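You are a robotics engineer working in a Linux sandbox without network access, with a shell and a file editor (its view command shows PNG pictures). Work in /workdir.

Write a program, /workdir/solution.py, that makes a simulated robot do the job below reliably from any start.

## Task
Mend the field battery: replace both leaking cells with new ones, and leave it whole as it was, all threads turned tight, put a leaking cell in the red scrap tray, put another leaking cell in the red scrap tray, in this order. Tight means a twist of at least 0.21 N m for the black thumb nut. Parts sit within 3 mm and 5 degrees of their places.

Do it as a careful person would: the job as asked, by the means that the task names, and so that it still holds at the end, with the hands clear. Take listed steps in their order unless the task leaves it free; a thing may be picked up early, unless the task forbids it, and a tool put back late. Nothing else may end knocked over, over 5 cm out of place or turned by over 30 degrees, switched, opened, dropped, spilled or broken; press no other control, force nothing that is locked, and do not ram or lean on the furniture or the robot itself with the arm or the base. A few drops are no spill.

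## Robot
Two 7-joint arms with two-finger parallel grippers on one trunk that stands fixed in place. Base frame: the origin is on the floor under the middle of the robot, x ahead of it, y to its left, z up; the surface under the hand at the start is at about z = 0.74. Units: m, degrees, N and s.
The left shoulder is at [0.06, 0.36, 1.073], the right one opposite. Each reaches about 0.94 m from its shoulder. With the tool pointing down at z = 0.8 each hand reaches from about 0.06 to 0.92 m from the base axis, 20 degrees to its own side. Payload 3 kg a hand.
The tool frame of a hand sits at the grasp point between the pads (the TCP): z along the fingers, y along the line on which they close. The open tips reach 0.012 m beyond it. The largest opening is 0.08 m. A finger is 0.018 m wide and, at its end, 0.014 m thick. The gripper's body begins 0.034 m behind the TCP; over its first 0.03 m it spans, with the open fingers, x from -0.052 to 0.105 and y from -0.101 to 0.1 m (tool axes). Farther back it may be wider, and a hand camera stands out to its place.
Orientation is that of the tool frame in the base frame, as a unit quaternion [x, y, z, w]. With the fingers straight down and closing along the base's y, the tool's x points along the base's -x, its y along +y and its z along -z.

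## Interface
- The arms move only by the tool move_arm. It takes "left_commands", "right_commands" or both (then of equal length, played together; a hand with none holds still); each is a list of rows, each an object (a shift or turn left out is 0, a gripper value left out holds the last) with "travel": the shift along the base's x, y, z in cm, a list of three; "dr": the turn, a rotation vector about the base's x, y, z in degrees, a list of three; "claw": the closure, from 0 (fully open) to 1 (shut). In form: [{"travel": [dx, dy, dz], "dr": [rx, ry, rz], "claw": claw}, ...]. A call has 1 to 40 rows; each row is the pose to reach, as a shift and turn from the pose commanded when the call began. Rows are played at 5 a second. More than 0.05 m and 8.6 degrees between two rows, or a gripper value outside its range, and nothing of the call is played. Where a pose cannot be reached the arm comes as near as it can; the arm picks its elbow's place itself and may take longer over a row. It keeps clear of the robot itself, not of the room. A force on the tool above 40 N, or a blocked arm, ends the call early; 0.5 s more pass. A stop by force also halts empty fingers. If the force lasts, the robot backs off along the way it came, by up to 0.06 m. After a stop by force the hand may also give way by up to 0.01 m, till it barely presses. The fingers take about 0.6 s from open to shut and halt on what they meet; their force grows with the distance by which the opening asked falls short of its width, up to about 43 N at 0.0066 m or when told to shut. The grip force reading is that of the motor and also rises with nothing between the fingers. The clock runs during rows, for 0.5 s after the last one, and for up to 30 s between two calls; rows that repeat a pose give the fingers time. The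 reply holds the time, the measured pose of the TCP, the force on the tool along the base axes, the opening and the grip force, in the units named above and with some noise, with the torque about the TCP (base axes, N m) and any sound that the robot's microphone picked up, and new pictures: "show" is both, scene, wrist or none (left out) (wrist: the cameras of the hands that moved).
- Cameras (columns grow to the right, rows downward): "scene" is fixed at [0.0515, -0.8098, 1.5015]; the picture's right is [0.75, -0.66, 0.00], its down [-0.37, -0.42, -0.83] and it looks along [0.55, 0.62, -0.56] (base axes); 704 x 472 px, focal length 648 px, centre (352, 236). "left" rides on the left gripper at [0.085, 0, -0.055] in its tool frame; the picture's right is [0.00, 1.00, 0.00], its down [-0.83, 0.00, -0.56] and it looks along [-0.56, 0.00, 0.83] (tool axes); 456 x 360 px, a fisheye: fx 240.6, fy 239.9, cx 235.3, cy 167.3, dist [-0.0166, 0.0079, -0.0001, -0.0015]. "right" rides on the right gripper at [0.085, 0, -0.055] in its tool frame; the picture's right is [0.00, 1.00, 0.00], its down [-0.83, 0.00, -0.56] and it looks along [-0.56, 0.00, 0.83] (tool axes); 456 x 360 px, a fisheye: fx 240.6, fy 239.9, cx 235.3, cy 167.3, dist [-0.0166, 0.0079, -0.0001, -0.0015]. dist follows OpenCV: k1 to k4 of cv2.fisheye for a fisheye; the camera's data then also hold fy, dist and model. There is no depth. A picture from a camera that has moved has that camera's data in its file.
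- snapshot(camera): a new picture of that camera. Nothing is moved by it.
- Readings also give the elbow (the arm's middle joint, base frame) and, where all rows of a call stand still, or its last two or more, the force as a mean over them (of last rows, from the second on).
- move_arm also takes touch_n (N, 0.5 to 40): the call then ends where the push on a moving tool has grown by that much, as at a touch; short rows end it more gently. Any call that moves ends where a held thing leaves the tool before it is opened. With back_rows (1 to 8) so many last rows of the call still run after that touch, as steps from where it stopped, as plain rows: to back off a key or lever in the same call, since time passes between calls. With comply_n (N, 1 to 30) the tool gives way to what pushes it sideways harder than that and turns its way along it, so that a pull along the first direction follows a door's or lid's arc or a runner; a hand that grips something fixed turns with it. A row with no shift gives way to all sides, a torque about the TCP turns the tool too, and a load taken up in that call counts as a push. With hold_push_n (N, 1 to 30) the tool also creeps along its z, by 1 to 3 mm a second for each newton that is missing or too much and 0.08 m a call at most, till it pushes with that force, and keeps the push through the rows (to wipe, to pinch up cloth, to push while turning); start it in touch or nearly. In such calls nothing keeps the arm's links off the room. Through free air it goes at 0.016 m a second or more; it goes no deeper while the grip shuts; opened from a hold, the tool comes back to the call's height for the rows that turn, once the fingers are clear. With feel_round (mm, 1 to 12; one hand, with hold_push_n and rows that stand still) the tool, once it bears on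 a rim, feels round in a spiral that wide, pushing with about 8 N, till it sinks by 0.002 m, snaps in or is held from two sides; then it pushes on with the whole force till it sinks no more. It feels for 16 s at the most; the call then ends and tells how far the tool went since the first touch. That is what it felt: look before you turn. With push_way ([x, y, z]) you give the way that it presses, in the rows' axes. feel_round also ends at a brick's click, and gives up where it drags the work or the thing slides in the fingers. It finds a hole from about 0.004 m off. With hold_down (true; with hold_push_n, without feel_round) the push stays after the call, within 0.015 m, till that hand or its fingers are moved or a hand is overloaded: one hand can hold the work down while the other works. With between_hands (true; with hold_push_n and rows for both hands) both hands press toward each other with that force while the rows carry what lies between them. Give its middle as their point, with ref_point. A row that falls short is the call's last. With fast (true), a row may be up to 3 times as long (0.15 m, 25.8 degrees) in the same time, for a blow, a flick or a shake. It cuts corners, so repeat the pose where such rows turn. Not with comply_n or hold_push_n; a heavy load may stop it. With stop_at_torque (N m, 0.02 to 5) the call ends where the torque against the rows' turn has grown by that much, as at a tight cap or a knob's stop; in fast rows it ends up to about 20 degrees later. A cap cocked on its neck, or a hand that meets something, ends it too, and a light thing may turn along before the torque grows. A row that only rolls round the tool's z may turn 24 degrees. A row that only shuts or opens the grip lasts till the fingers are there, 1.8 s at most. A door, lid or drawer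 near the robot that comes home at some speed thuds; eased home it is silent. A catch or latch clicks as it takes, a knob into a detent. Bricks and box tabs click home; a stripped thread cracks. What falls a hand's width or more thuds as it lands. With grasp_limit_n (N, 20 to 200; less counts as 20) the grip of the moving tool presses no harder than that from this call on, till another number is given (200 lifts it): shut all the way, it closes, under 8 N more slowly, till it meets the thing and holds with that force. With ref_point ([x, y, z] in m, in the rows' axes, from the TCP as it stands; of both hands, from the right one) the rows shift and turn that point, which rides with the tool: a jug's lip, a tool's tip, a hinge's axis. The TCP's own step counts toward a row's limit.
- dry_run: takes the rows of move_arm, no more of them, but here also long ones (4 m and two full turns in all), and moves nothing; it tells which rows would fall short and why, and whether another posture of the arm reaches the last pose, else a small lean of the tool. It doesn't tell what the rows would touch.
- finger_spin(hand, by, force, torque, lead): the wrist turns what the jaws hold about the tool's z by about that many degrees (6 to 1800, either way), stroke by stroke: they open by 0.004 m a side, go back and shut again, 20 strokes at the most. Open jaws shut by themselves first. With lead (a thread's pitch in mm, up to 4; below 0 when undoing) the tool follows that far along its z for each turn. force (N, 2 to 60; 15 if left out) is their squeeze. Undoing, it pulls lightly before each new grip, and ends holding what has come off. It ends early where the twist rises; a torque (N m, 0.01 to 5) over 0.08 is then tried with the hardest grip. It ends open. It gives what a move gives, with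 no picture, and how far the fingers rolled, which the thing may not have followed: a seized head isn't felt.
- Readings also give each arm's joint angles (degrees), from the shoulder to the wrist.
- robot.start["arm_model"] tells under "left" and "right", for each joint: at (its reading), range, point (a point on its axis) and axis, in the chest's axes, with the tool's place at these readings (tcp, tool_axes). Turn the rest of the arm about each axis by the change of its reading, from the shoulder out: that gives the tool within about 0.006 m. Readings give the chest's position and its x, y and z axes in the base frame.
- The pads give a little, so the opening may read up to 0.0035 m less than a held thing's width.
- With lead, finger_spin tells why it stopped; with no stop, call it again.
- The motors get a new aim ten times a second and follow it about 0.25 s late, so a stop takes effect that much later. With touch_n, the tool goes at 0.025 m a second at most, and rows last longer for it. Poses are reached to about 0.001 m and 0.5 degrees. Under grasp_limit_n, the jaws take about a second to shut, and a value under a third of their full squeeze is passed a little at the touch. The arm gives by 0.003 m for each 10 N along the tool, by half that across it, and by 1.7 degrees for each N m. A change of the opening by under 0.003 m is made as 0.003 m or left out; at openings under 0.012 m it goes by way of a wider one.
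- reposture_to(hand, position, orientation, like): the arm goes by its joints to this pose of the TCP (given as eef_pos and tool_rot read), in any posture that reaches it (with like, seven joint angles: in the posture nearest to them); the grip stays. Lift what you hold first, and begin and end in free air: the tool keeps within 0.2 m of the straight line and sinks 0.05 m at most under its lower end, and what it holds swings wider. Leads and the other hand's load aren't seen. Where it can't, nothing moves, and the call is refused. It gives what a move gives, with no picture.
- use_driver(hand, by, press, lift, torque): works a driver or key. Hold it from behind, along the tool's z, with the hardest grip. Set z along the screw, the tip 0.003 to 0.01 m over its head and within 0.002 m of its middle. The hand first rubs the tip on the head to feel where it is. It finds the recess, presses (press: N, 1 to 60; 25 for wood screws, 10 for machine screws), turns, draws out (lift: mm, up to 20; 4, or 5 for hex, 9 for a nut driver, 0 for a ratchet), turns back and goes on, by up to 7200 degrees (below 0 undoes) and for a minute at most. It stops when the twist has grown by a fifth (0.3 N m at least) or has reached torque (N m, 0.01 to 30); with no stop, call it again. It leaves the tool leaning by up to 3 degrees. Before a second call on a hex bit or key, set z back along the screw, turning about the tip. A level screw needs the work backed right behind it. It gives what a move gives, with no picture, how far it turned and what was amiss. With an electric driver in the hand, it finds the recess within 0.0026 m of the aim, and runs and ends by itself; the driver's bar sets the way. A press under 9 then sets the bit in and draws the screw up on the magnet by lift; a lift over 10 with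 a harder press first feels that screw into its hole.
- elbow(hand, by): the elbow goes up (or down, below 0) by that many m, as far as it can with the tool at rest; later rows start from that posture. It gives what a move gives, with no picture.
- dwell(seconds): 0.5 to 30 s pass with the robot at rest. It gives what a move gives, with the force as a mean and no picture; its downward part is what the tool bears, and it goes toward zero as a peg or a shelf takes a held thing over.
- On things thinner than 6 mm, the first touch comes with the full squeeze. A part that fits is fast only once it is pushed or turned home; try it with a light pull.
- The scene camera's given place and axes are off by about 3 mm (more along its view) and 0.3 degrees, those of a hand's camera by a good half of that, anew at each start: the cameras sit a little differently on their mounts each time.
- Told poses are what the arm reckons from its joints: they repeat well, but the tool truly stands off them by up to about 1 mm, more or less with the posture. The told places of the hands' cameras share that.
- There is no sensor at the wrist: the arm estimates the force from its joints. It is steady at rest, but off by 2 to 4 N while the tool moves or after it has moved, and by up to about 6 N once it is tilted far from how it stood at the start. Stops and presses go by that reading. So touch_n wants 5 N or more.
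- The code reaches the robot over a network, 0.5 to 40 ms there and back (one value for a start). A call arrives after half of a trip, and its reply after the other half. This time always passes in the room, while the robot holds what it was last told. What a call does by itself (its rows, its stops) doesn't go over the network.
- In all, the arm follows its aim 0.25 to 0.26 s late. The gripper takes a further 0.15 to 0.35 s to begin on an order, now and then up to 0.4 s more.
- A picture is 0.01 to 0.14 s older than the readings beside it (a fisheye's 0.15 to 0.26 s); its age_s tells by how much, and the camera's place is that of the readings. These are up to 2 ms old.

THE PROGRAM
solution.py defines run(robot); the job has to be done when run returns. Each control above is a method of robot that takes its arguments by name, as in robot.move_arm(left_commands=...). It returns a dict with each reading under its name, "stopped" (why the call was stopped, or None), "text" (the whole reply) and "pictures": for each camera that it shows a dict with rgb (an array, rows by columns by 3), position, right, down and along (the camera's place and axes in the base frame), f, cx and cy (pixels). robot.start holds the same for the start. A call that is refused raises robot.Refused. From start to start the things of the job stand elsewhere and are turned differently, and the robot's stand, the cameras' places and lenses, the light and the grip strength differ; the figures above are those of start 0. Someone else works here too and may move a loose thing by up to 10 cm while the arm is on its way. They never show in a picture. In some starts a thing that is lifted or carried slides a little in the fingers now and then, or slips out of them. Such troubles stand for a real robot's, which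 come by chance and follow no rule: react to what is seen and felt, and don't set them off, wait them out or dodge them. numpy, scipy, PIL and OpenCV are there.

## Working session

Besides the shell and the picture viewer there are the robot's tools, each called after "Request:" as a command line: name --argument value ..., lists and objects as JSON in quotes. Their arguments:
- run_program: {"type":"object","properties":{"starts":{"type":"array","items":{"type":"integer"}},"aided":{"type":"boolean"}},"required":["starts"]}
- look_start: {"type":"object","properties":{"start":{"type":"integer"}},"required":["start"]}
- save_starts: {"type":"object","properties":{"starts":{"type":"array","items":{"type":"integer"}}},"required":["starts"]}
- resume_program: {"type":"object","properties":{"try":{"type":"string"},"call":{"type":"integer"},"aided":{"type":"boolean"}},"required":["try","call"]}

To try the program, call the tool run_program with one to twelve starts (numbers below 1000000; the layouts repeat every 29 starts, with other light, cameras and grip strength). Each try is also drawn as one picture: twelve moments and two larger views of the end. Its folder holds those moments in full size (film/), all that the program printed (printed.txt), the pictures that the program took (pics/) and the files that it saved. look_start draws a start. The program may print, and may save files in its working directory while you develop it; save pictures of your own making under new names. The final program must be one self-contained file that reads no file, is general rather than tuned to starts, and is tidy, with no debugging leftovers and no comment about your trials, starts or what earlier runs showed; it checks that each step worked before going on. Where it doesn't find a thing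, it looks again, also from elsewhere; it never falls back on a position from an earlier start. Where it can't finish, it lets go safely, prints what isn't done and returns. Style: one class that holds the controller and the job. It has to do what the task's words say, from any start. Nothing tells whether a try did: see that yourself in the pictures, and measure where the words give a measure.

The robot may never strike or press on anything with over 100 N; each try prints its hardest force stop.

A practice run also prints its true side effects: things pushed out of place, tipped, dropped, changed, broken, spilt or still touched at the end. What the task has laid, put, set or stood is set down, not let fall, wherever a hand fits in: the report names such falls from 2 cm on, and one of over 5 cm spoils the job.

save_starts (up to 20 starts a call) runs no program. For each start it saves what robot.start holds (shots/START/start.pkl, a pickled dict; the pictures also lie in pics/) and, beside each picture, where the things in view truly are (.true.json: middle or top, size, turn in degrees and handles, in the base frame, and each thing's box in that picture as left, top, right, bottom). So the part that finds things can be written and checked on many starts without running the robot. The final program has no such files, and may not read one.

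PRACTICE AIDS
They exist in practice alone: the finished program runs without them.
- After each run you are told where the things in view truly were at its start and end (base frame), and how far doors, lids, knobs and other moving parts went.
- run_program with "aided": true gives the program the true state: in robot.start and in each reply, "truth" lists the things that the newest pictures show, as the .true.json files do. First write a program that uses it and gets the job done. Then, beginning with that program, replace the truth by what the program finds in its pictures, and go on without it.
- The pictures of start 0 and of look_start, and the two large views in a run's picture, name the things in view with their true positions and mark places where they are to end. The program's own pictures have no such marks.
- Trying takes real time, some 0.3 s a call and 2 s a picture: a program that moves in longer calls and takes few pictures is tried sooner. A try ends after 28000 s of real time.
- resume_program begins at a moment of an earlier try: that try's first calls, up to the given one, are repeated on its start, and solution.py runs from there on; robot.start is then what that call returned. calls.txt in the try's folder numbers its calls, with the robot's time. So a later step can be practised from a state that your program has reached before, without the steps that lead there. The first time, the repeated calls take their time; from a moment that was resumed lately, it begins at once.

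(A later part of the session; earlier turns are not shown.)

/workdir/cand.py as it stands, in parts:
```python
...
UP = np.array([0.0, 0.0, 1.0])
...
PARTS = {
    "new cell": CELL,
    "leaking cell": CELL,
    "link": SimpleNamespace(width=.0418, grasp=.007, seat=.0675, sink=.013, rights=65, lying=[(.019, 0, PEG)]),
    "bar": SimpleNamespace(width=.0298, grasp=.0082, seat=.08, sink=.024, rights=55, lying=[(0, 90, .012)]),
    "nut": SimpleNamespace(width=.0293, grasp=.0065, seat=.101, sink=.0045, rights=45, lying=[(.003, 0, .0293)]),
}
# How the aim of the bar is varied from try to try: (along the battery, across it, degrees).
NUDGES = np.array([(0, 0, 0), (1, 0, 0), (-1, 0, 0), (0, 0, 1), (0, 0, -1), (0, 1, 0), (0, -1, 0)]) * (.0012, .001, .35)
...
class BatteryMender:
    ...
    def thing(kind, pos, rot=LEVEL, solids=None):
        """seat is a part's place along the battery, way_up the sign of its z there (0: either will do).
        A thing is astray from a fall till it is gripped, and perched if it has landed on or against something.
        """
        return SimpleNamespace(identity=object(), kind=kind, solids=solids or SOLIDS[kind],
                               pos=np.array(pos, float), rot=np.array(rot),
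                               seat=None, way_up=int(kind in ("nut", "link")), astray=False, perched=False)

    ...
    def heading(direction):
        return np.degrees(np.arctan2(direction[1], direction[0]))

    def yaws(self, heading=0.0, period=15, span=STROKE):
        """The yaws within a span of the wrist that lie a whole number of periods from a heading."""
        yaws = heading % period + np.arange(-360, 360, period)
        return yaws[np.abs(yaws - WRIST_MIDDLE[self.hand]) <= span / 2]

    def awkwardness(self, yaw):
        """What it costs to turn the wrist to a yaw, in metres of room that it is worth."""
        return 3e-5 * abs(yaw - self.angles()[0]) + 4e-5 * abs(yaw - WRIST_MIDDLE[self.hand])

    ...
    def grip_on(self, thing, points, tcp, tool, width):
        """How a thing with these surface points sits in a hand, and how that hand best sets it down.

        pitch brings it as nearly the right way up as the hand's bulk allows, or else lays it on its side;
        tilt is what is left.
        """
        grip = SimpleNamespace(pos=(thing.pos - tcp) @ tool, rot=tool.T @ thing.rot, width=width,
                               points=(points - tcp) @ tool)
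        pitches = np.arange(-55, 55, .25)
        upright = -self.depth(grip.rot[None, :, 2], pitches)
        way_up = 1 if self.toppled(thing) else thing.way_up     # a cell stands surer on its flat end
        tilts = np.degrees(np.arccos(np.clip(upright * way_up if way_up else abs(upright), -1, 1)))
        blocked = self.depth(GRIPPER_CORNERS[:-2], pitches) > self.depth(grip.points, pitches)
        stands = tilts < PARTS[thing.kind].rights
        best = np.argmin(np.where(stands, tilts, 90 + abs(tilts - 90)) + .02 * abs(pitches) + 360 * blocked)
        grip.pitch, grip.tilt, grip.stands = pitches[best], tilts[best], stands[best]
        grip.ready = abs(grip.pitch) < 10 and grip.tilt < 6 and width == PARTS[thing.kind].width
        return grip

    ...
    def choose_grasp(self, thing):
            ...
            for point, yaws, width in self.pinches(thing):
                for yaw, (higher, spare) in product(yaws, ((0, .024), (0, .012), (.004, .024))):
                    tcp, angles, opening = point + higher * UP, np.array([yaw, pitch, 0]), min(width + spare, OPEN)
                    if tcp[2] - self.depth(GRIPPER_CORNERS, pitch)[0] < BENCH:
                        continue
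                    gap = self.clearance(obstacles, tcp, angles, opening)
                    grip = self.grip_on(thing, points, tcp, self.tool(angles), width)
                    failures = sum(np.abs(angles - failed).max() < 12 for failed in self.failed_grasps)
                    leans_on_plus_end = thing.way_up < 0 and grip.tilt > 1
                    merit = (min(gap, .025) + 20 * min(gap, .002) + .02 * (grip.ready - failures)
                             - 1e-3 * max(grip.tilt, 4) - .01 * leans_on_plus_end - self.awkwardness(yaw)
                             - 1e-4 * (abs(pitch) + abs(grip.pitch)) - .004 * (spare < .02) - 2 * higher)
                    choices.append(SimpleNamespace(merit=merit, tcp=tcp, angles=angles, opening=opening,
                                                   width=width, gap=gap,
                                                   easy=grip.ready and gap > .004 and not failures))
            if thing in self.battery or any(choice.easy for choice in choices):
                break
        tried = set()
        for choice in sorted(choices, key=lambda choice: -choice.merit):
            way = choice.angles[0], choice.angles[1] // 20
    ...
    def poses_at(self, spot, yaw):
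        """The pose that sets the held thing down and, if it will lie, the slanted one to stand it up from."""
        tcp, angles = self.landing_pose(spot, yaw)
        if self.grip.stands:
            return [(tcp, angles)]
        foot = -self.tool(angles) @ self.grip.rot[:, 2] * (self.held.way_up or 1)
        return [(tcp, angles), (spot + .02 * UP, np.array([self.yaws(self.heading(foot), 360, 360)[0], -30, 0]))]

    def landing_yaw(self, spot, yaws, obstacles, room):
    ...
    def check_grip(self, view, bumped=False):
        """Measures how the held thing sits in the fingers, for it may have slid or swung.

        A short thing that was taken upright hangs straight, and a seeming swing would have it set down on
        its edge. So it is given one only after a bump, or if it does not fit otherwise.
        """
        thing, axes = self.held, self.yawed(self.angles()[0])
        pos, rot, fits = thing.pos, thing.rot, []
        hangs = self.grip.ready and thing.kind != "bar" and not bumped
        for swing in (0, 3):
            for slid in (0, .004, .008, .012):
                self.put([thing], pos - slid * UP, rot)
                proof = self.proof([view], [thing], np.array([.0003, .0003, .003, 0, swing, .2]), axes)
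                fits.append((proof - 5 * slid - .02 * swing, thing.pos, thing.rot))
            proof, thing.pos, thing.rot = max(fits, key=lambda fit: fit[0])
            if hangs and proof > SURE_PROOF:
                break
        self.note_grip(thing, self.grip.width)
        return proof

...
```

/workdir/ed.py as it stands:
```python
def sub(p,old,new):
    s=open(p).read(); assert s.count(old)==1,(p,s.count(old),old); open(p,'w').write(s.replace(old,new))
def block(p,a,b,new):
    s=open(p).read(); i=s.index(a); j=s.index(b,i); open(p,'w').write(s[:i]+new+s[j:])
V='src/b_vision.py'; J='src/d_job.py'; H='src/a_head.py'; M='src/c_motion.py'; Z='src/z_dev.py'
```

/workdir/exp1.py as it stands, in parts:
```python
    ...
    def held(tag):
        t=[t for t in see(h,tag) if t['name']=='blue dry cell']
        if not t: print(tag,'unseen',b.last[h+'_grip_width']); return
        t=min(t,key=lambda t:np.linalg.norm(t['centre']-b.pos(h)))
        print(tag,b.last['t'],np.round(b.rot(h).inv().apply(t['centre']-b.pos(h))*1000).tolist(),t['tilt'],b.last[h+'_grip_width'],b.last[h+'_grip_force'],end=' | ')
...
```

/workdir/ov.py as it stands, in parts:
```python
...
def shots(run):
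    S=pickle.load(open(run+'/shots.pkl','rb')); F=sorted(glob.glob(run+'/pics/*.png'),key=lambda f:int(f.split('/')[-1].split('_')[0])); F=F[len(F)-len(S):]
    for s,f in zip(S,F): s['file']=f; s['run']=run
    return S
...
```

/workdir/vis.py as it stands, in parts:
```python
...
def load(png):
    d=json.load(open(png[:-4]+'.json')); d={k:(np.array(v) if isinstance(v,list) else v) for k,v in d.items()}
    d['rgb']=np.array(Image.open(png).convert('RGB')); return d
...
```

View /workdir/runs/066_start106/film.png

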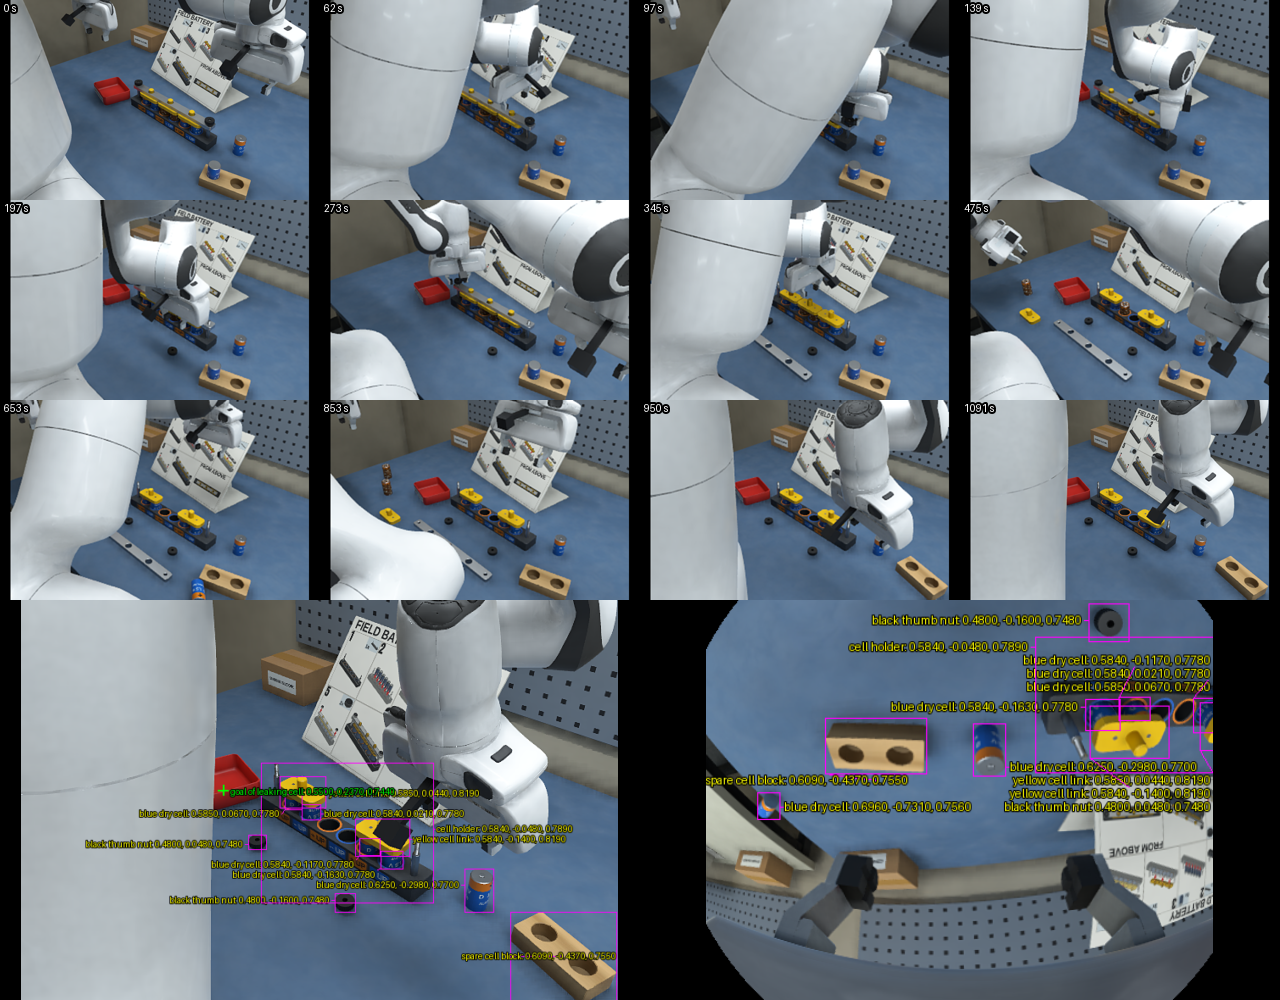

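```bash
cd /workdir && awk '$1>=543 && $1<=596' runs/066_start106/log.txt | grep -v -E "look #|fit (holder|tray|nut|new cell 0.[0-4])" | cut -c1-200 | head -64; python3 - <<'E'
import pickle,numpy as np
S=pickle.load(open('runs/066_start106/shots.pkl','rb'))
for k,s in enumerate(S):
    if 538<=s['n']<=600:
        print(k,s['n'],s['t'],[(t['name'].split()[-1],np.round(t['centre'],2).tolist(),t.get('tilt')) for t in s['truth'] if 'centre' in t and (t['name'] in('clamp bar','spare cell block') or t['name']=='blue dry cell' and abs(t['centre'][0]-.585)>.05 or 'link' in t['name'] and t['centre'][0]<.5)])
E
```

```text
543   grasp [-14.0, 0.0, 2.0] [179.0, 35.0, 0.0] w0.0328 o0.057 gap 0.051 easy False merit 0.029 0.5s
544   move r t878.2 24r [0.63, 4.72, -14.44]   -> [0.3863, -0.4323, 0.8756] [178.7, 35.1, -0.1] F[1.2, -0.2, -2.2] T-0.06 w0.0799 j7 -48.6 
545   move r t879.3 1r [] 0.2899999999999999  -> [0.3863, -0.4322, 0.8757] [178.7, 35.1, -0.1] F[1.1, -0.2, -2.2] T-0.07 w0.0569 j7 -48.6 
546   fit new cell 0.58 at [0.4, -0.4337, 0.7565] h89.7 up -0.0 moved [-0.2, -1.3, 0.0] err [-0.0, -0.7, -0.5] tilt 90
546 search new cell False 0.58 [0.4, -0.4337, 0.7565] up -0.00 err [-0.0, -0.7, -0.5] tilt 90 0.3s
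547   move r t880.6 2r [-0.03, -0.15, 0.0]   -> [0.3857, -0.4341, 0.8758] [179.6, 35.2, -0.1] F[0.8, -0.9, -0.4] T-0.03 w0.0569 j7 -49.4 
548   move r t884.7 18r [0.03, 0.04, -8.93]  {'touch_n': 8} -> [0.3861, -0.4336, 0.7863] [179.6, 35.2, -0.1] F[-1.2, -1.4, 0.1] T0.03 w0.0569 j7 -70.3 
549   fit new cell 0.63 at [0.3999, -0.4326, 0.7565] h89.8 up -0.0 moved [-0.1, 1.1, 0.0] err [-0.1, 0.4, -0.5] tilt 90
549 search new cell False 0.67 [0.3999, -0.4326, 0.7565] up -0.00 err [-0.1, 0.4, -0.5] tilt 90 0.3s
550   move r t886.9 6r [-0.02, 0.1, -2.78]  {'touch_n': 8} -> [0.3857, -0.4322, 0.7586] [179.8, 34.7, 0.4] F[-0.6, -1.0, -2.8] T0.09 w0.0569 j7 -80.9 
551   move r t888.0 1r [] 1.0 {'grasp_limit_n': 200} -> [0.3856, -0.4322, 0.7586] [179.9, 34.8, 0.3] F[-0.7, -0.8, -2.5] T0.12 w0.0322 j7 -80.8 
552   fit new cell 0.58 at [0.3999, -0.4323, 0.7564] h89.7 up 0.0 moved [-0.1, -0.0, -0.1] err [-0.1, -0.3, 0.4] tilt 90
553   move r t889.8 6r [0.0, 0.0, 2.8]  {'touch_n': 25} -> [0.3861, -0.4326, 0.7861] [179.9, 34.7, 0.3] F[0.6, -1.3, -3.5] T-0.09 w0.0322 j7 -80.4 
554   move r t891.1 4r [0.0, 0.0, 11.29]   -> [0.3854, -0.4322, 0.8998] [179.9, 34.7, 0.3] F[-3.4, -1.8, -2.9] T-0.12 w0.0322 j7 -82.8 
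554 park  new cell [right] t891.1
556   move r t892.1 2r [0.0, 0.0, 0.66]   -> [0.3855, -0.4324, 0.906] [179.9, 34.7, 0.3] F[-0.9, -2.3, -3.0] T-0.1 w0.0322 j7 -83.7 
557   move r t896.4 17r [1.45, 0.03, 0.04]   -> [0.3999, -0.4325, 0.9064] [90.0, -46.7, 0.1] F[0.0, -0.3, -0.9] T0.02 w0.0322 j7 -138.1 
558   grip new cell 0.42 [10.3, -0.1, 9.9] pitch -46.8 tilt 8.4 err [-0.1, 0.7, 0.2] tilt 172
559   move r t902.0 23r [0.0, 0.03, -11.32]  {'touch_n': 8} -> [0.4003, -0.432, 0.7932] [90.1, -46.7, 0.1] F[-0.5, 0.3, -2.3] T-0.06 w0.0322 j7 -138.5 
560   move r t904.1 15r [0.0, 0.0, -2.2]  {'touch_n': 6} -> [0.4005, -0.4318, 0.7854] [90.1, -46.7, 0.1] F[0.7, -1.1, -0.5] T-0.03 w0.0322 j7 -138.3 ["stopped in row 8 (right hand): the force on the t
561 RELEASE new cell pitch -47 err [-0.5, 0.3, 2.0] tilt 171
562   move r t905.7 1r [] 0.39  -> [0.4005, -0.4318, 0.7854] [90.1, -46.7, 0.1] F[0.3, -0.7, -0.6] T-0.03 w0.0492 j7 -138.3 
563   move r t906.6 2r [0.0, 0.0, 3.0]   -> [0.4007, -0.4317, 0.8152] [90.1, -46.7, 0.1] F[0.9, -1.3, -1.6] T-0.03 w0.0492 j7 -137.8 
564 search new cell True 0.33 [0.4209, -0.3722, 0.7565] up -0.00 err [-1.1, -8.2, 4.5] tilt 180 0.3s
564 take new cell  [right] t906.6
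565   move r t908.8 4r [0.0, 0.0, 8.98]   -> [0.3997, -0.432, 0.9047] [90.0, -46.7, -0.1] F[0.5, -1.8, -1.9] T-0.02 w0.0492 j7 -138.7 
566   dry right hand would fall short: row 13 (row 13: the arm would meet the robot's body; short by 0.131 m and 0.0 degrees; no clear posture reaches the last 
567   grasp [-14.0, -0.0, 2.0] [1.0, -30.0, 0.0] w0.0328 o0.057 gap 0.032 easy False merit 0.036 0.7s
568   move r t912.8 13r [0.72, 5.96, 0.04]   -> [0.4075, -0.3721, 0.9058] [0.9, -30.4, -0.2] F[-0.9, -0.4, -2.1] T-0.23 w0.0492 j7 -61.5 
569   move r t913.9 1r [] 0.2899999999999999  -> [0.4073, -0.3723, 0.9057] [0.7, -30.3, 0.0] F[-1.4, 0.0, -1.0] T-0.18 w0.0572 j7 -62.2 
570 search new cell False 0.00 [0.4209, -0.3722, 0.7565] up 0.00 err [-12.1, -81.2, 10.5] tilt 180 0.3s
570 !! take: the new cell is not where it was
570 recover new cell  [right] t913.9
571   move r t915.4 1r [] 0.28500000000000003  -> [0.4073, -0.3723, 0.9057] [0.7, -30.3, 0.0] F[-1.4, 0.0, -0.9] T-0.2 w0.0572 j7 -62.2 
572   move r t916.5 1r [] 0.0  -> [0.4073, -0.3723, 0.9057] [0.7, -30.3, 0.0] F[-1.3, 0.0, -1.0] T-0.19 w0.08 j7 -62.2 
573   dry right hand would fall short: row 10, 11, 12, 13 (row 10: joint 5, 6 at its end (1 is at the shoulder); short by 0.003 m and 8.0 degrees; another postu
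574   dry right hand would fall short: row 13 (row 13: joint 5, 6 at its end (1 is at the shoulder); short by 0.05 m and 1.0 degrees; another posture of the arm
575   dry right hand would fall short: row 8, 9, 10, 11, 12, 13 (row 8: joint 6, 7 at its end (1 is at the shoulder); short by 0.002 m and 6.0 degrees; another 
577   move r t918.9 24r [3.36, 0.01, 2.43]   -> [0.4183, -0.3715, 0.9121] [56.0, -21.0, -0.2] F[-0.5, -0.8, -0.8] T-0.1 w0.08 j7 -209.0 ['right hand out of reach, approached as far as the arm can: row
579   move r t919.6 1r [] 0.0  -> [0.4181, -0.3717, 0.912] [56.0, -21.0, -0.2] F[-0.4, -0.7, -0.8] T-0.12 w0.08 j7 -208.9 
580   move r t920.6 10r [8.19, 15.17, 16.8]   -> [0.4309, -0.3477, 0.9377] [47.7, -15.3, -0.9] F[-0.9, -0.6, -2.0] T-0.12 w0.08 j7 -208.8 ['right hand out of reach, approached as far as the arm can: r
582   move r t922.8 27r [10.45, 4.38, 4.12]   -> [0.4592, -0.3366, 0.9468] [-9.8, -13.6, -0.8] F[0.1, -0.7, -1.5] T-0.08 w0.08 j7 -147.8 ['right hand out of reach, approached as far as the arm can: ro
583   move r t923.6 7r [18.08, 7.66, 7.32]   -> [0.4614, -0.336, 0.9467] [-9.8, -13.6, -0.8] F[0.3, -1.2, -0.2] T-0.06 w0.08 j7 -147.3 ['right hand out of reach, approached as far as the arm can: row 
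585   move r t924.6 6r [-8.14, -14.4, 7.33]   -> [0.4567, -0.3437, 0.954] [-8.8, -14.5, -0.7] F[-1.5, -0.6, -0.9] T0.07 w0.08 j7 -151.3 ['right hand out of reach, approached as far as the arm can: row
586   move l t925.4 1r [] 0.0  -> [0.3802, 0.479, 1.0203] [-0.2, -0.2, 0.2] F[-0.7, -0.7, -1.5] T-0.02 w0.0796 j7 -37.2 
587   move l t927.7 9r [11.98, -25.9, 5.97]   -> [0.4999, 0.2198, 1.0803] [-0.0, 20.0, -0.1] F[-1.9, -0.1, -1.3] T0.03 w0.0796 j7 8.9 
589   move l t929.2 5r [14.01, 4.02, -6.03]   -> [0.64, 0.2599, 1.0192] [0.2, 0.2, 0.0] F[0.2, 0.7, 1.2] T-0.1 w0.0796 j7 22.7 
590   fit link 0.00 at [0.351, 0.2193, 0.7465] h90.1 up 1.0 moved [-0.0, 0.0, 0.0] err [96.0, -192.7, -0.0] tilt 0
590   fit link 0.00 at [0.351, 0.2143, 0.7465] h90.1 up 1.0 moved [-0.0, 0.0, 0.0] err [96.0, -197.7, -0.0] tilt 0
590   fit link 0.00 at [0.351, 0.2243, 0.7465] h90.1 up 1.0 moved [-0.0, 0.0, 0.0] err [96.0, -187.7, -0.0] tilt 0
590   fit link 0.00 at [0.346, 0.2193, 0.7465] h90.1 up 1.0 moved [-0.1, 0.0, 0.0] err [91.0, -192.7, -0.0] tilt 0
590   fit link 0.00 at [0.346, 0.2143, 0.7465] h90.1 up 1.0 moved [-0.0, 0.0, 0.0] err [91.0, -197.7, -0.0] tilt 0
590   fit link 0.00 at [0.3459, 0.2244, 0.7465] h90.1 up 1.0 moved [-0.1, 0.1, 0.0] err [90.9, -187.6, -0.0] tilt 0
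590   fit link 0.00 at [0.356, 0.2193, 0.7465] h90.1 up 1.0 moved [-0.0, 0.0, 0.0] err [101.0, -192.7, -0.0] tilt 0
590   fit link 0.00 at [0.356, 0.2143, 0.7465] h90.1 up 1.0 moved [-0.0, 0.0, 0.0] err [101.0, -197.7, -0.0] tilt 0
590   fit link 0.00 at [0.356, 0.2243, 0.7465] h90.1 up 1.0 moved [-0.0, 0.0, 0.0] err [101.0, -187.7, -0.0] tilt 0
590 search link False 0.00 [0.351, 0.2193, 0.7465] up 1.00 err [96.0, -192.7, -0.0] tilt 0 0.2s
590   fit bar 0.00 at [0.3979, -0.0483, 0.746] h90.3 up 1.0 moved [0.0, 0.0, 0.0] err [-182.1, -249.3, 740.0] tilt 180
590   fit bar 0.00 at [0.3979, -0.0533, 0.746] h90.3 up 1.0 moved [0.0, 0.0, 0.0] err [-182.1, -254.3, 740.0] tilt 180
590   fit bar 0.00 at [0.3979, -0.0433, 0.746] h90.3 up 1.0 moved [0.0, 0.0, 0.0] err [-182.1, -244.3, 740.0] tilt 180
590   fit bar 0.00 at [0.3929, -0.0483, 0.746] h90.3 up 1.0 moved [0.0, 0.0, 0.0] err [-187.1, -249.3, 740.0] tilt 180
590   fit bar 0.00 at [0.3929, -0.0533, 0.746] h90.3 up 1.0 moved [0.0, 0.0, 0.0] err [-187.1, -254.3, 740.0] tilt 180
590   fit bar 0.00 at [0.3929, -0.0433, 0.746] h90.3 up 1.0 moved [0.0, 0.0, 0.0] err [-187.1, -244.3, 740.0] tilt 180
590   fit bar 0.00 at [0.4029, -0.0483, 0.746] h90.3 up 1.0 moved [0.0, 0.0, 0.0] err [-177.1, -249.3, 740.0] tilt 180
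118 538 860.1 [('cell', [0.4, -0.43, 0.76], 90), ('link', [0.35, 0.22, 0.76], 0), ('bar', [0.4, -0.05, 0.75], 0), ('block', [0.49, -0.34, 0.76], 0)]
119 540 861.7 [('cell', [0.4, -0.43, 0.76], 90), ('link', [0.35, 0.22, 0.76], 0), ('bar', [0.4, -0.05, 0.75], 0)]
120 546 879.3 [('cell', [0.4, -0.43, 0.76], 90), ('link', [0.35, 0.22, 0.76], 0), ('bar', [0.4, -0.05, 0.75], 0), ('block', [0.49, -0.34, 0.76], 0)]
121 549 884.7 [('cell', [0.4, -0.43, 0.76], 90), ('link', [0.35, 0.22, 0.76], 0), ('bar', [0.4, -0.05, 0.75], 0), ('block', [0.49, -0.34, 0.76], 0)]
122 552 888.0 [('cell', [0.4, -0.43, 0.76], 90), ('link', [0.35, 0.22, 0.76], 0), ('bar', [0.4, -0.05, 0.75], 0), ('block', [0.49, -0.34, 0.76], 0)]
123 558 896.4 [('cell', [0.4, -0.43, 0.89], 172), ('link', [0.35, 0.22, 0.76], 0), ('bar', [0.4, -0.05, 0.75], 0), ('block', [0.49, -0.34, 0.76], 0)]
124 564 906.6 [('cell', [0.42, -0.36, 0.75], 180), ('link', [0.35, 0.22, 0.76], 0), ('bar', [0.4, -0.05, 0.75], 0), ('block', [0.49, -0.34, 0.76], 0)]
125 570 913.9 [('cell', [0.43, -0.29, 0.75], 180), ('link', [0.35, 0.22, 0.76], 0), ('bar', [0.33, -0.01, 0.75], 0), ('block', [0.61, -0.44, 0.76], 0)]
126 578 918.9 [('cell', [0.7, -0.73, 0.76], 90), ('link', [0.26, 0.41, 0.76], 0), ('bar', [0.58, 0.2, 0.01], 180), ('block', [0.61, -0.44, 0.76], 0)]
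127 581 920.6 [('cell', [0.7, -0.73, 0.76], 90), ('link', [0.26, 0.41, 0.76], 0), ('bar', [0.58, 0.2, 0.01], 180), ('block', [0.61, -0.44, 0.76], 0)]
128 584 923.6 [('cell', [0.7, -0.73, 0.76], 90), ('link', [0.26, 0.41, 0.76], 0), ('bar', [0.58, 0.2, 0.01], 180), ('block', [0.61, -0.44, 0.76], 0)]
129 588 927.7 [('cell', [0.7, -0.73, 0.76], 90), ('link', [0.26, 0.41, 0.76], 0), ('bar', [0.58, 0.2, 0.01], 180), ('block', [0.61, -0.44, 0.76], 0)]
130 590 929.2 [('cell', [0.7, -0.73, 0.76], 90), ('link', [0.26, 0.41, 0.76], 0), ('bar', [0.58, 0.2, 0.01], 180), ('block', [0.61, -0.44, 0.76], 0)]
131 593 939.7 [('cell', [0.7, -0.73, 0.76], 90), ('link', [0.26, 0.41, 0.76], 0), ('bar', [0.58, 0.2, 0.01], 180), ('block', [0.61, -0.44, 0.76], 0)]
132 595 942.4 [('cell', [0.7, -0.73, 0.76], 90), ('link', [0.26, 0.41, 0.76], 0), ('bar', [0.58, 0.2, 0.01], 180)]
133 597 945.0 [('cell', [0.7, -0.73, 0.76], 90), ('link', [0.26, 0.41, 0.76], 0), ('bar', [0.58, 0.2, 0.01], 180), ('block', [0.61, -0.44, 0.76], 0)]
134 599 947.1 [('cell', [0.7, -0.73, 0.76], 90), ('link', [0.26, 0.41, 0.76], 0), ('bar', [0.58, 0.2, 0.01], 180), ('block', [0.61, -0.44, 0.76], 0)]
```

```bash
cd /workdir && awk '$1>=435 && $1<=502' runs/066_start113/log.txt | grep -v -E "look #|fit (holder|tray|nut|link|bar|leak|new cell 0.[0-2])|w0.079" | cut -c1-190 | head -50
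```

```text
435   grasp [8.0, 11.0, 6.0] [53.0, 25.0, 0.0] w0.0328 o0.057 gap 0.002 easy False merit -0.023 0.8s
437   move r t707.0 1r [] 0.2899999999999999  -> [0.5845, -0.3201, 0.8747] [53.2, 25.0, 0.2] F[-1.3, 1.3, -0.1] T0.12 w0.0566 j7 -31.9 
438   fit new cell 0.51 at [0.5758, -0.3308, 0.7565] h-36.5 up 0.0 moved [-0.7, 0.4, 0.0] err [-1.2, 0.2, -0.5] tilt 90
438 search new cell False 0.52 [0.5758, -0.3308, 0.7565] up 0.00 err [-1.2, 0.2, -0.5] tilt 90 0.3s
439   move r t708.3 2r [-0.04, 0.06, 0.0]   -> [0.5845, -0.3201, 0.8747] [53.2, 24.9, 0.2] F[-1.4, 1.3, -0.2] T0.11 w0.0566 j7 -31.9 
440   move r t712.2 17r [-0.04, 0.06, -8.42]  {'touch_n': 8} -> [0.5841, -0.3186, 0.7909] [53.3, 24.8, -0.3] F[-0.6, 1.4, -0.6] T0.11 w0.0566 j7 -28.5 
441   fit new cell 0.56 at [0.577, -0.3305, 0.7565] h-36.4 up 0.0 moved [1.2, 0.2, 0.0] err [-0.0, 0.5, -0.5] tilt 90
441 search new cell False 0.62 [0.577, -0.3305, 0.7565] up 0.00 err [-0.0, 0.5, -0.5] tilt 90 0.3s
442   move r t714.4 6r [0.12, -0.07, -2.84]  {'touch_n': 8} -> [0.5849, -0.3194, 0.7626] [53.7, 25.1, -0.3] F[-2.7, 1.2, 0.0] T0.16 w0.0566 j7 -27.8 
443   move r t716.2 1r [] 1.0 {'grasp_limit_n': 200} -> [0.5849, -0.3196, 0.7624] [53.7, 25.1, -0.3] F[-2.2, 1.0, -1.7] T0.21 w0.0322 j7 -27.8 
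444   fit new cell 0.60 at [0.5765, -0.3306, 0.7562] h-36.2 up 0.0 moved [-0.4, -0.1, -0.3] err [-0.5, 0.4, 0.2] tilt 90
445   move r t718.1 6r [0.0, 0.0, 2.8]  {'touch_n': 25} -> [0.585, -0.3198, 0.7909] [53.7, 25.1, -0.3] F[-1.8, 1.5, -2.2] T0.14 w0.0322 j7 -28.7 
446   move r t719.4 4r [0.0, 0.0, 10.69]   -> [0.5845, -0.3197, 0.8976] [53.7, 25.1, -0.3] F[-1.7, 1.0, -2.9] T0.01 w0.0322 j7 -32.4 
446 park  new cell [right] t719.4
448   move r t720.4 2r [0.0, 0.0, 0.99]   -> [0.5845, -0.3197, 0.9071] [53.7, 25.1, -0.3] F[-2.1, 1.2, -3.9] T0.01 w0.0322 j7 -32.7 
449   move r t723.2 11r [-4.16, -1.79, 0.04]   -> [0.5431, -0.338, 0.908] [45.1, -47.5, 0.1] F[0.8, 1.4, -0.7] T0.0 w0.0322 j7 -137.2 
450   grip new cell 0.68 [9.7, 0.3, 11.9] pitch -47.8 tilt 17.1 err [-0.5, 0.8, -0.1] tilt 163
451   move r t728.8 23r [-0.05, 0.02, -11.28]  {'touch_n': 8} -> [0.5431, -0.338, 0.7948] [45.2, -48.0, -0.0] F[1.6, 1.3, -0.5] T0.05 w0.0322 j7 -159.3 
452   move r t731.1 15r [0.0, 0.0, -2.2]  {'touch_n': 6} -> [0.5429, -0.3375, 0.7871] [45.2, -47.9, -0.1] F[-0.2, 0.6, 0.4] T0.01 w0.0322 j7 -160.5 ["stopped in row 9 (right hand): the force
453 RELEASE new cell pitch -48 err [0.3, 0.3, 1.0] tilt 163
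454   move r t732.2 1r [] 0.39  -> [0.5429, -0.3375, 0.7871] [45.2, -47.9, 0.0] F[0.0, 1.0, 0.5] T0.01 w0.0493 j7 -160.5 
455   move r t733.2 2r [0.0, 0.0, 3.0]   -> [0.5427, -0.3372, 0.8167] [45.2, -47.9, -0.1] F[0.6, 1.2, -0.3] T-0.03 w0.0493 j7 -155.8 
456   fit new cell 0.30 at [0.5423, -0.3313, 0.7723] h-44.6 up -1.0 moved [-2.0, -0.6, -0.7] err [-13.7, 7.7, 17.3] tilt 180
456   fit new cell 0.31 at [0.5521, -0.3335, 0.7731] h-44.6 up -1.0 moved [2.7, 2.2, 0.1] err [-3.9, 5.5, 18.1] tilt 180
456 search new cell False 0.15 [0.5443, -0.3357, 0.773] up -1.00 err [-11.7, 3.3, 18.0] tilt 180 0.3s
456 !! park: the new cell is not where it was
456 recover new cell  [right] t733.2
457   move r t734.8 1r [] 0.38375000000000004  -> [0.5427, -0.3373, 0.8166] [45.2, -47.9, 0.0] F[0.4, 1.3, -0.2] T-0.06 w0.0493 j7 -155.8 
458   move r t736.1 4r [0.0, 0.0, 9.06]   -> [0.5431, -0.3375, 0.9082] [45.2, -47.9, 0.0] F[0.5, 1.6, 0.9] T0.08 w0.0493 j7 -137.8 
459   move r t737.3 1r [] 0.0  -> [0.5432, -0.3375, 0.9081] [45.2, -47.9, 0.0] F[0.5, 1.6, 0.9] T0.07 w0.0801 j7 -137.8 
461   move r t743.8 19r [0.11, 2.18, 2.19]   -> [0.5438, -0.3156, 0.9297] [-90.2, -0.1, -0.2] F[0.0, 0.8, -0.2] T0.07 w0.0801 j7 55.5 
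464   move r t747.0 13r [-1.95, -2.01, 0.03]   -> [0.5245, -0.3357, 0.9298] [0.1, -0.0, 0.3] F[1.0, 2.6, -1.2] T-0.05 w0.0801 j7 -27.7 
467   move r t750.2 13r [1.98, -2.0, 0.02]   -> [0.5448, -0.3556, 0.9302] [90.0, 0.0, -0.2] F[-0.7, 1.2, 0.1] T0.04 w0.0801 j7 -100.7 
470   move r t753.4 13r [1.95, 1.99, -0.02]   -> [0.5641, -0.3359, 0.9299] [-179.9, -0.2, -0.1] F[0.0, 0.6, -0.9] T0.01 w0.0801 j7 -186.3 
472   move r t754.2 1r [] 0.0  -> [0.5641, -0.3358, 0.9298] [-180.0, -0.2, -0.1] F[0.0, 0.6, -0.9] T0.01 w0.0801 j7 -186.2 
473   move r t759.6 24r [-6.41, 11.58, 15.02]   -> [0.4995, -0.2198, 1.0803] [0.1, 20.3, 0.1] F[-0.1, 0.9, -1.6] T0.14 w0.0801 j7 15.9 
475   move r t761.3 5r [14.05, -4.02, -6.03]   -> [0.6405, -0.2603, 1.02] [-0.3, -0.1, -0.1] F[0.9, 0.1, -0.4] T0.03 w0.0801 j7 1.7 
477   move r t763.9 10r [-26.05, -21.97, 0.0]   -> [0.3797, -0.48, 1.0198] [0.3, 0.1, 0.1] F[0.5, 0.5, 0.0] T0.02 w0.0801 j7 7.5 
478   move l t764.6 1r [] 0.0  -> [0.3808, 0.4799, 1.02] [0.0, -0.3, -0.3] F[-2.0, -0.7, -0.4] T-0.29 w0.0801 j7 -40.5 
479   move l t767.0 9r [11.92, -25.99, 6.0]   -> [0.5004, 0.22, 1.0805] [0.2, 19.9, 0.3] F[-1.8, 1.4, -0.1] T-0.22 w0.0801 j7 4.9 
481   move l t768.8 5r [13.96, 4.0, -6.05]   -> [0.6398, 0.26, 1.0195] [0.0, 0.0, -0.3] F[-1.8, 1.6, 0.1] T-0.26 w0.0801 j7 25.0 
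482   fit new cell 0.30 at [0.8149, -0.2658, 0.7659] h0.0 up -1.0 moved [-0.3, 1.1, -2.6] err [-22.1, -11.8, -4.1] tilt 0
482   fit new cell 0.30 at [0.8145, -0.2637, 0.7651] h0.0 up -1.0 moved [-0.7, -1.8, -3.4] err [-22.5, -9.7, -4.9] tilt 0
482 search new cell True 0.71 [0.7372, -0.2978, 0.7679] up -1.00 err [0.2, 0.2, -2.1] tilt 180 1.9s
482 seated new cell False err [-192.7, -37.7, 3.0] tilt 180
482 search new cell True 0.72 [0.8365, -0.2539, 0.769] up 1.00 err [-0.5, 0.1, -1.0] tilt 0 1.2s
483   move l t777.9 10r [-25.98, 22.0, 0.05]   -> [0.3794, 0.4797, 1.0204] [-0.3, 0.0, 0.1] F[-1.3, 0.3, 0.5] T-0.18 w0.0801 j7 -41.7 
483 take new cell  [right] t777.9
484   dry right hand would fall short: row 10, 11, 12, 13 (row 10: joint 1 at its end (1 is at the shoulder); short by 0.014 m and 5.0 degrees; no clear posture
485   dry right hand would fall short: row 10, 11, 12, 13 (row 10: the arm is stretched; short by 0.034 m and 3.0 degrees; no clear posture reaches the last pos
```

```bash
cd /workdir; for d in runs/066_*; do echo $d $(grep -c "out of reach, approached" $d/log.txt) $(grep "out of reach, approached" $d/log.txt | awk '{print $1}' | tr '\n' ' ' | cut -c1-120); done; cat runs/04[13]_*/log.txt runs/045_*/log.txt | grep -c "out of reach, approached"; awk '$1>=426 && $1<=429' runs/066_start107/log.txt | grep -E "RELEASE|search|fit new" | head -3 | cut -c1-150
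python3 - <<'E'
from ed import *
sub(M,'''                    leans_on_plus_end = thing.way_up < 0 and grip.tilt > 1
                    merit = (min(gap, .025) + 20 * min(gap, .002) + .02 * (grip.ready - failures)
                             - 1e-3 * max(grip.tilt, 4) - .01 * leans_on_plus_end - self.awkwardness(yaw)
''','''                    merit = (min(gap, .025) + 20 * min(gap, .002) + .02 * (grip.ready - failures)
                             - 1e-3 * max(grip.tilt, 4) - self.awkwardness(yaw)
''')
sub(M,'''        stands = tilts < PARTS[thing.kind].rights
''','''        stands = tilts < np.where((upright < 0) & ("cell" in thing.kind), PLUS_END_LEAN, PARTS[thing.kind].rights)
''')
sub(M,'''        return [(tcp, angles), (spot + .02 * UP, np.array([self.yaws(self.heading(foot), 360, 360)[0], -30, 0]))]
''','''        facing, pitch = (-foot, 45) if self.held.way_up < 0 else (foot, -30)    # the steeper slant leaves no lean
        return [(tcp, angles), (spot + .02 * UP, np.array([self.yaws(self.heading(facing), 360, 360)[0], pitch, 0]))]
''')
sub(J,'''        A short thing that was taken upright hangs straight, and a seeming swing would have it set down on
        its edge. So it is given one only after a bump, or if it does not fit otherwise.
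''','''        A cell keeps its angle, as does any short thing that was taken upright, and a seeming swing would have it
        set down on its edge. So it is given one only after a bump, or if it does not fit otherwise.
''')
sub(J,'''        hangs = self.grip.ready and thing.kind != "bar" and not bumped
''','''        steady = not bumped and ("cell" in thing.kind or self.grip.ready and thing.kind != "bar")
''')
sub(J,'if hangs and proof','if steady and proof')
sub(H,'''# How the aim of the bar''','''PLUS_END_LEAN = 2       # degrees; on its plus end a cell stands safely only if it is let go upright
# How the aim of the bar''')
E
cat src/[a-y]*.py > cand.py && python3 -m py_compile cand.py && awk 'length>120' cand.py; grep -E "^(5[6-9][0-9]|60[0-9]) " runs/066_start106/log.txt | grep -E "move r|dry" | cut -c1-330 | sed -n '9,13p;20,30p'
```

```text
runs/066_start106 42 451 453 577 580 582 583 585 602 603 605 607 609 618 620 622 639 641 643 645 654 656 658 675 677 679 681 690 692 694 711
runs/066_start107 0
runs/066_start110 0
runs/066_start113 2 602 604
runs/066_start115 0
runs/066_start118 0
4
426 RELEASE new cell pitch -47 err [0.2, 1.3, 1.0] tilt 162
429   fit new cell 0.21 at [0.398, -0.2108, 0.7722] h171.8 up -1.0 moved [-2.3, -3.1, -0.8] err [6.0, 4.2, 7.2] tilt 180
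429   fit new cell 0.34 at [0.4011, -0.2125, 0.7734] h171.8 up -1.0 moved [0.9, 0.1, 0.4] err [9.1, 2.5, 8.4] tilt 180
572   move r t916.5 1r [] 0.0  -> [0.4073, -0.3723, 0.9057] [0.7, -30.3, 0.0] F[-1.3, 0.0, -1.0] T-0.19 w0.08 j7 -62.2 
573   dry right hand would fall short: row 10, 11, 12, 13 (row 10: joint 5, 6 at its end (1 is at the shoulder); short by 0.003 m and 8.0 degrees; another postu
574   dry right hand would fall short: row 13 (row 13: joint 5, 6 at its end (1 is at the shoulder); short by 0.05 m and 1.0 degrees; another posture of the arm
575   dry right hand would fall short: row 8, 9, 10, 11, 12, 13 (row 8: joint 6, 7 at its end (1 is at the shoulder); short by 0.002 m and 6.0 degrees; another 
577   move r t918.9 24r [3.36, 0.01, 2.43]   -> [0.4183, -0.3715, 0.9121] [56.0, -21.0, -0.2] F[-0.5, -0.8, -0.8] T-0.1 w0.08 j7 -209.0 ['right hand out of reach, approached as far as the arm can: row 8 (row 8: joint 6, 7 at its end (1 is at the shoulder); short by 0.003 m and 7.0 degrees)', 'heard: thud, thud, thud']
602   move r t950.0 24r [-1.84, 16.21, 4.32]   -> [0.4559, -0.3409, 0.9536] [-12.9, -14.7, -0.3] F[0.5, -0.9, -0.6] T-0.16 w0.08 j7 -144.6 ['right hand out of reach, approached as far as the arm can: row 1 (row 1: joint 5, 6 at its end (1 is at the shoulder); short by 0.004 m and 4.0 degrees)']
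603   move r t950.7 10r [-3.59, 32.09, 8.64]   -> [0.4558, -0.3383, 0.9539] [-12.9, -14.7, -0.3] F[0.0, -0.1, -1.0] T-0.15 w0.08 j7 -143.9 ['right hand out of reach, approached as far as the arm can: row 1 (row 1: joint 5, 6 at its end (1 is at the shoulder); short by 0.034 m and 4.0 degrees)']
605   move r t951.6 11r [27.42, 25.83, 2.61]   -> [0.4617, -0.3319, 0.9523] [-12.5, -14.7, -0.2] F[-0.9, -0.7, -1.6] T0.02 w0.08 j7 -144.5 ['right hand out of reach, approached as far as the arm can: row 1 (row 1: joint 5, 6 at its end (1 is at the shoulder); short by 0.029 m and 2.0 degrees)']
607   move r t952.4 8r [23.83, -8.81, 2.77]   -> [0.4655, -0.3336, 0.9522] [-12.4, -14.7, -0.1] F[-1.6, -2.3, -0.6] T-0.1 w0.08 j7 -144.5 ['right hand out of reach, approached as far as the arm can: row 1 (row 1: joint 5, 6 at its end (1 is at the shoulder); short by 0.032 m and 3.0 degrees)']
609   move r t953.1 6r [1.45, -16.64, 8.78]   -> [0.4653, -0.3357, 0.9524] [-11.9, -14.7, -0.3] F[-1.8, 0.2, -1.8] T-0.13 w0.08 j7 -145.8 ['right hand out of reach, approached as far as the arm can: row 1 (row 1: joint 5, 6 at its end (1 is at the shoulder); short by 0.036 m and 7.0 degrees)']
```

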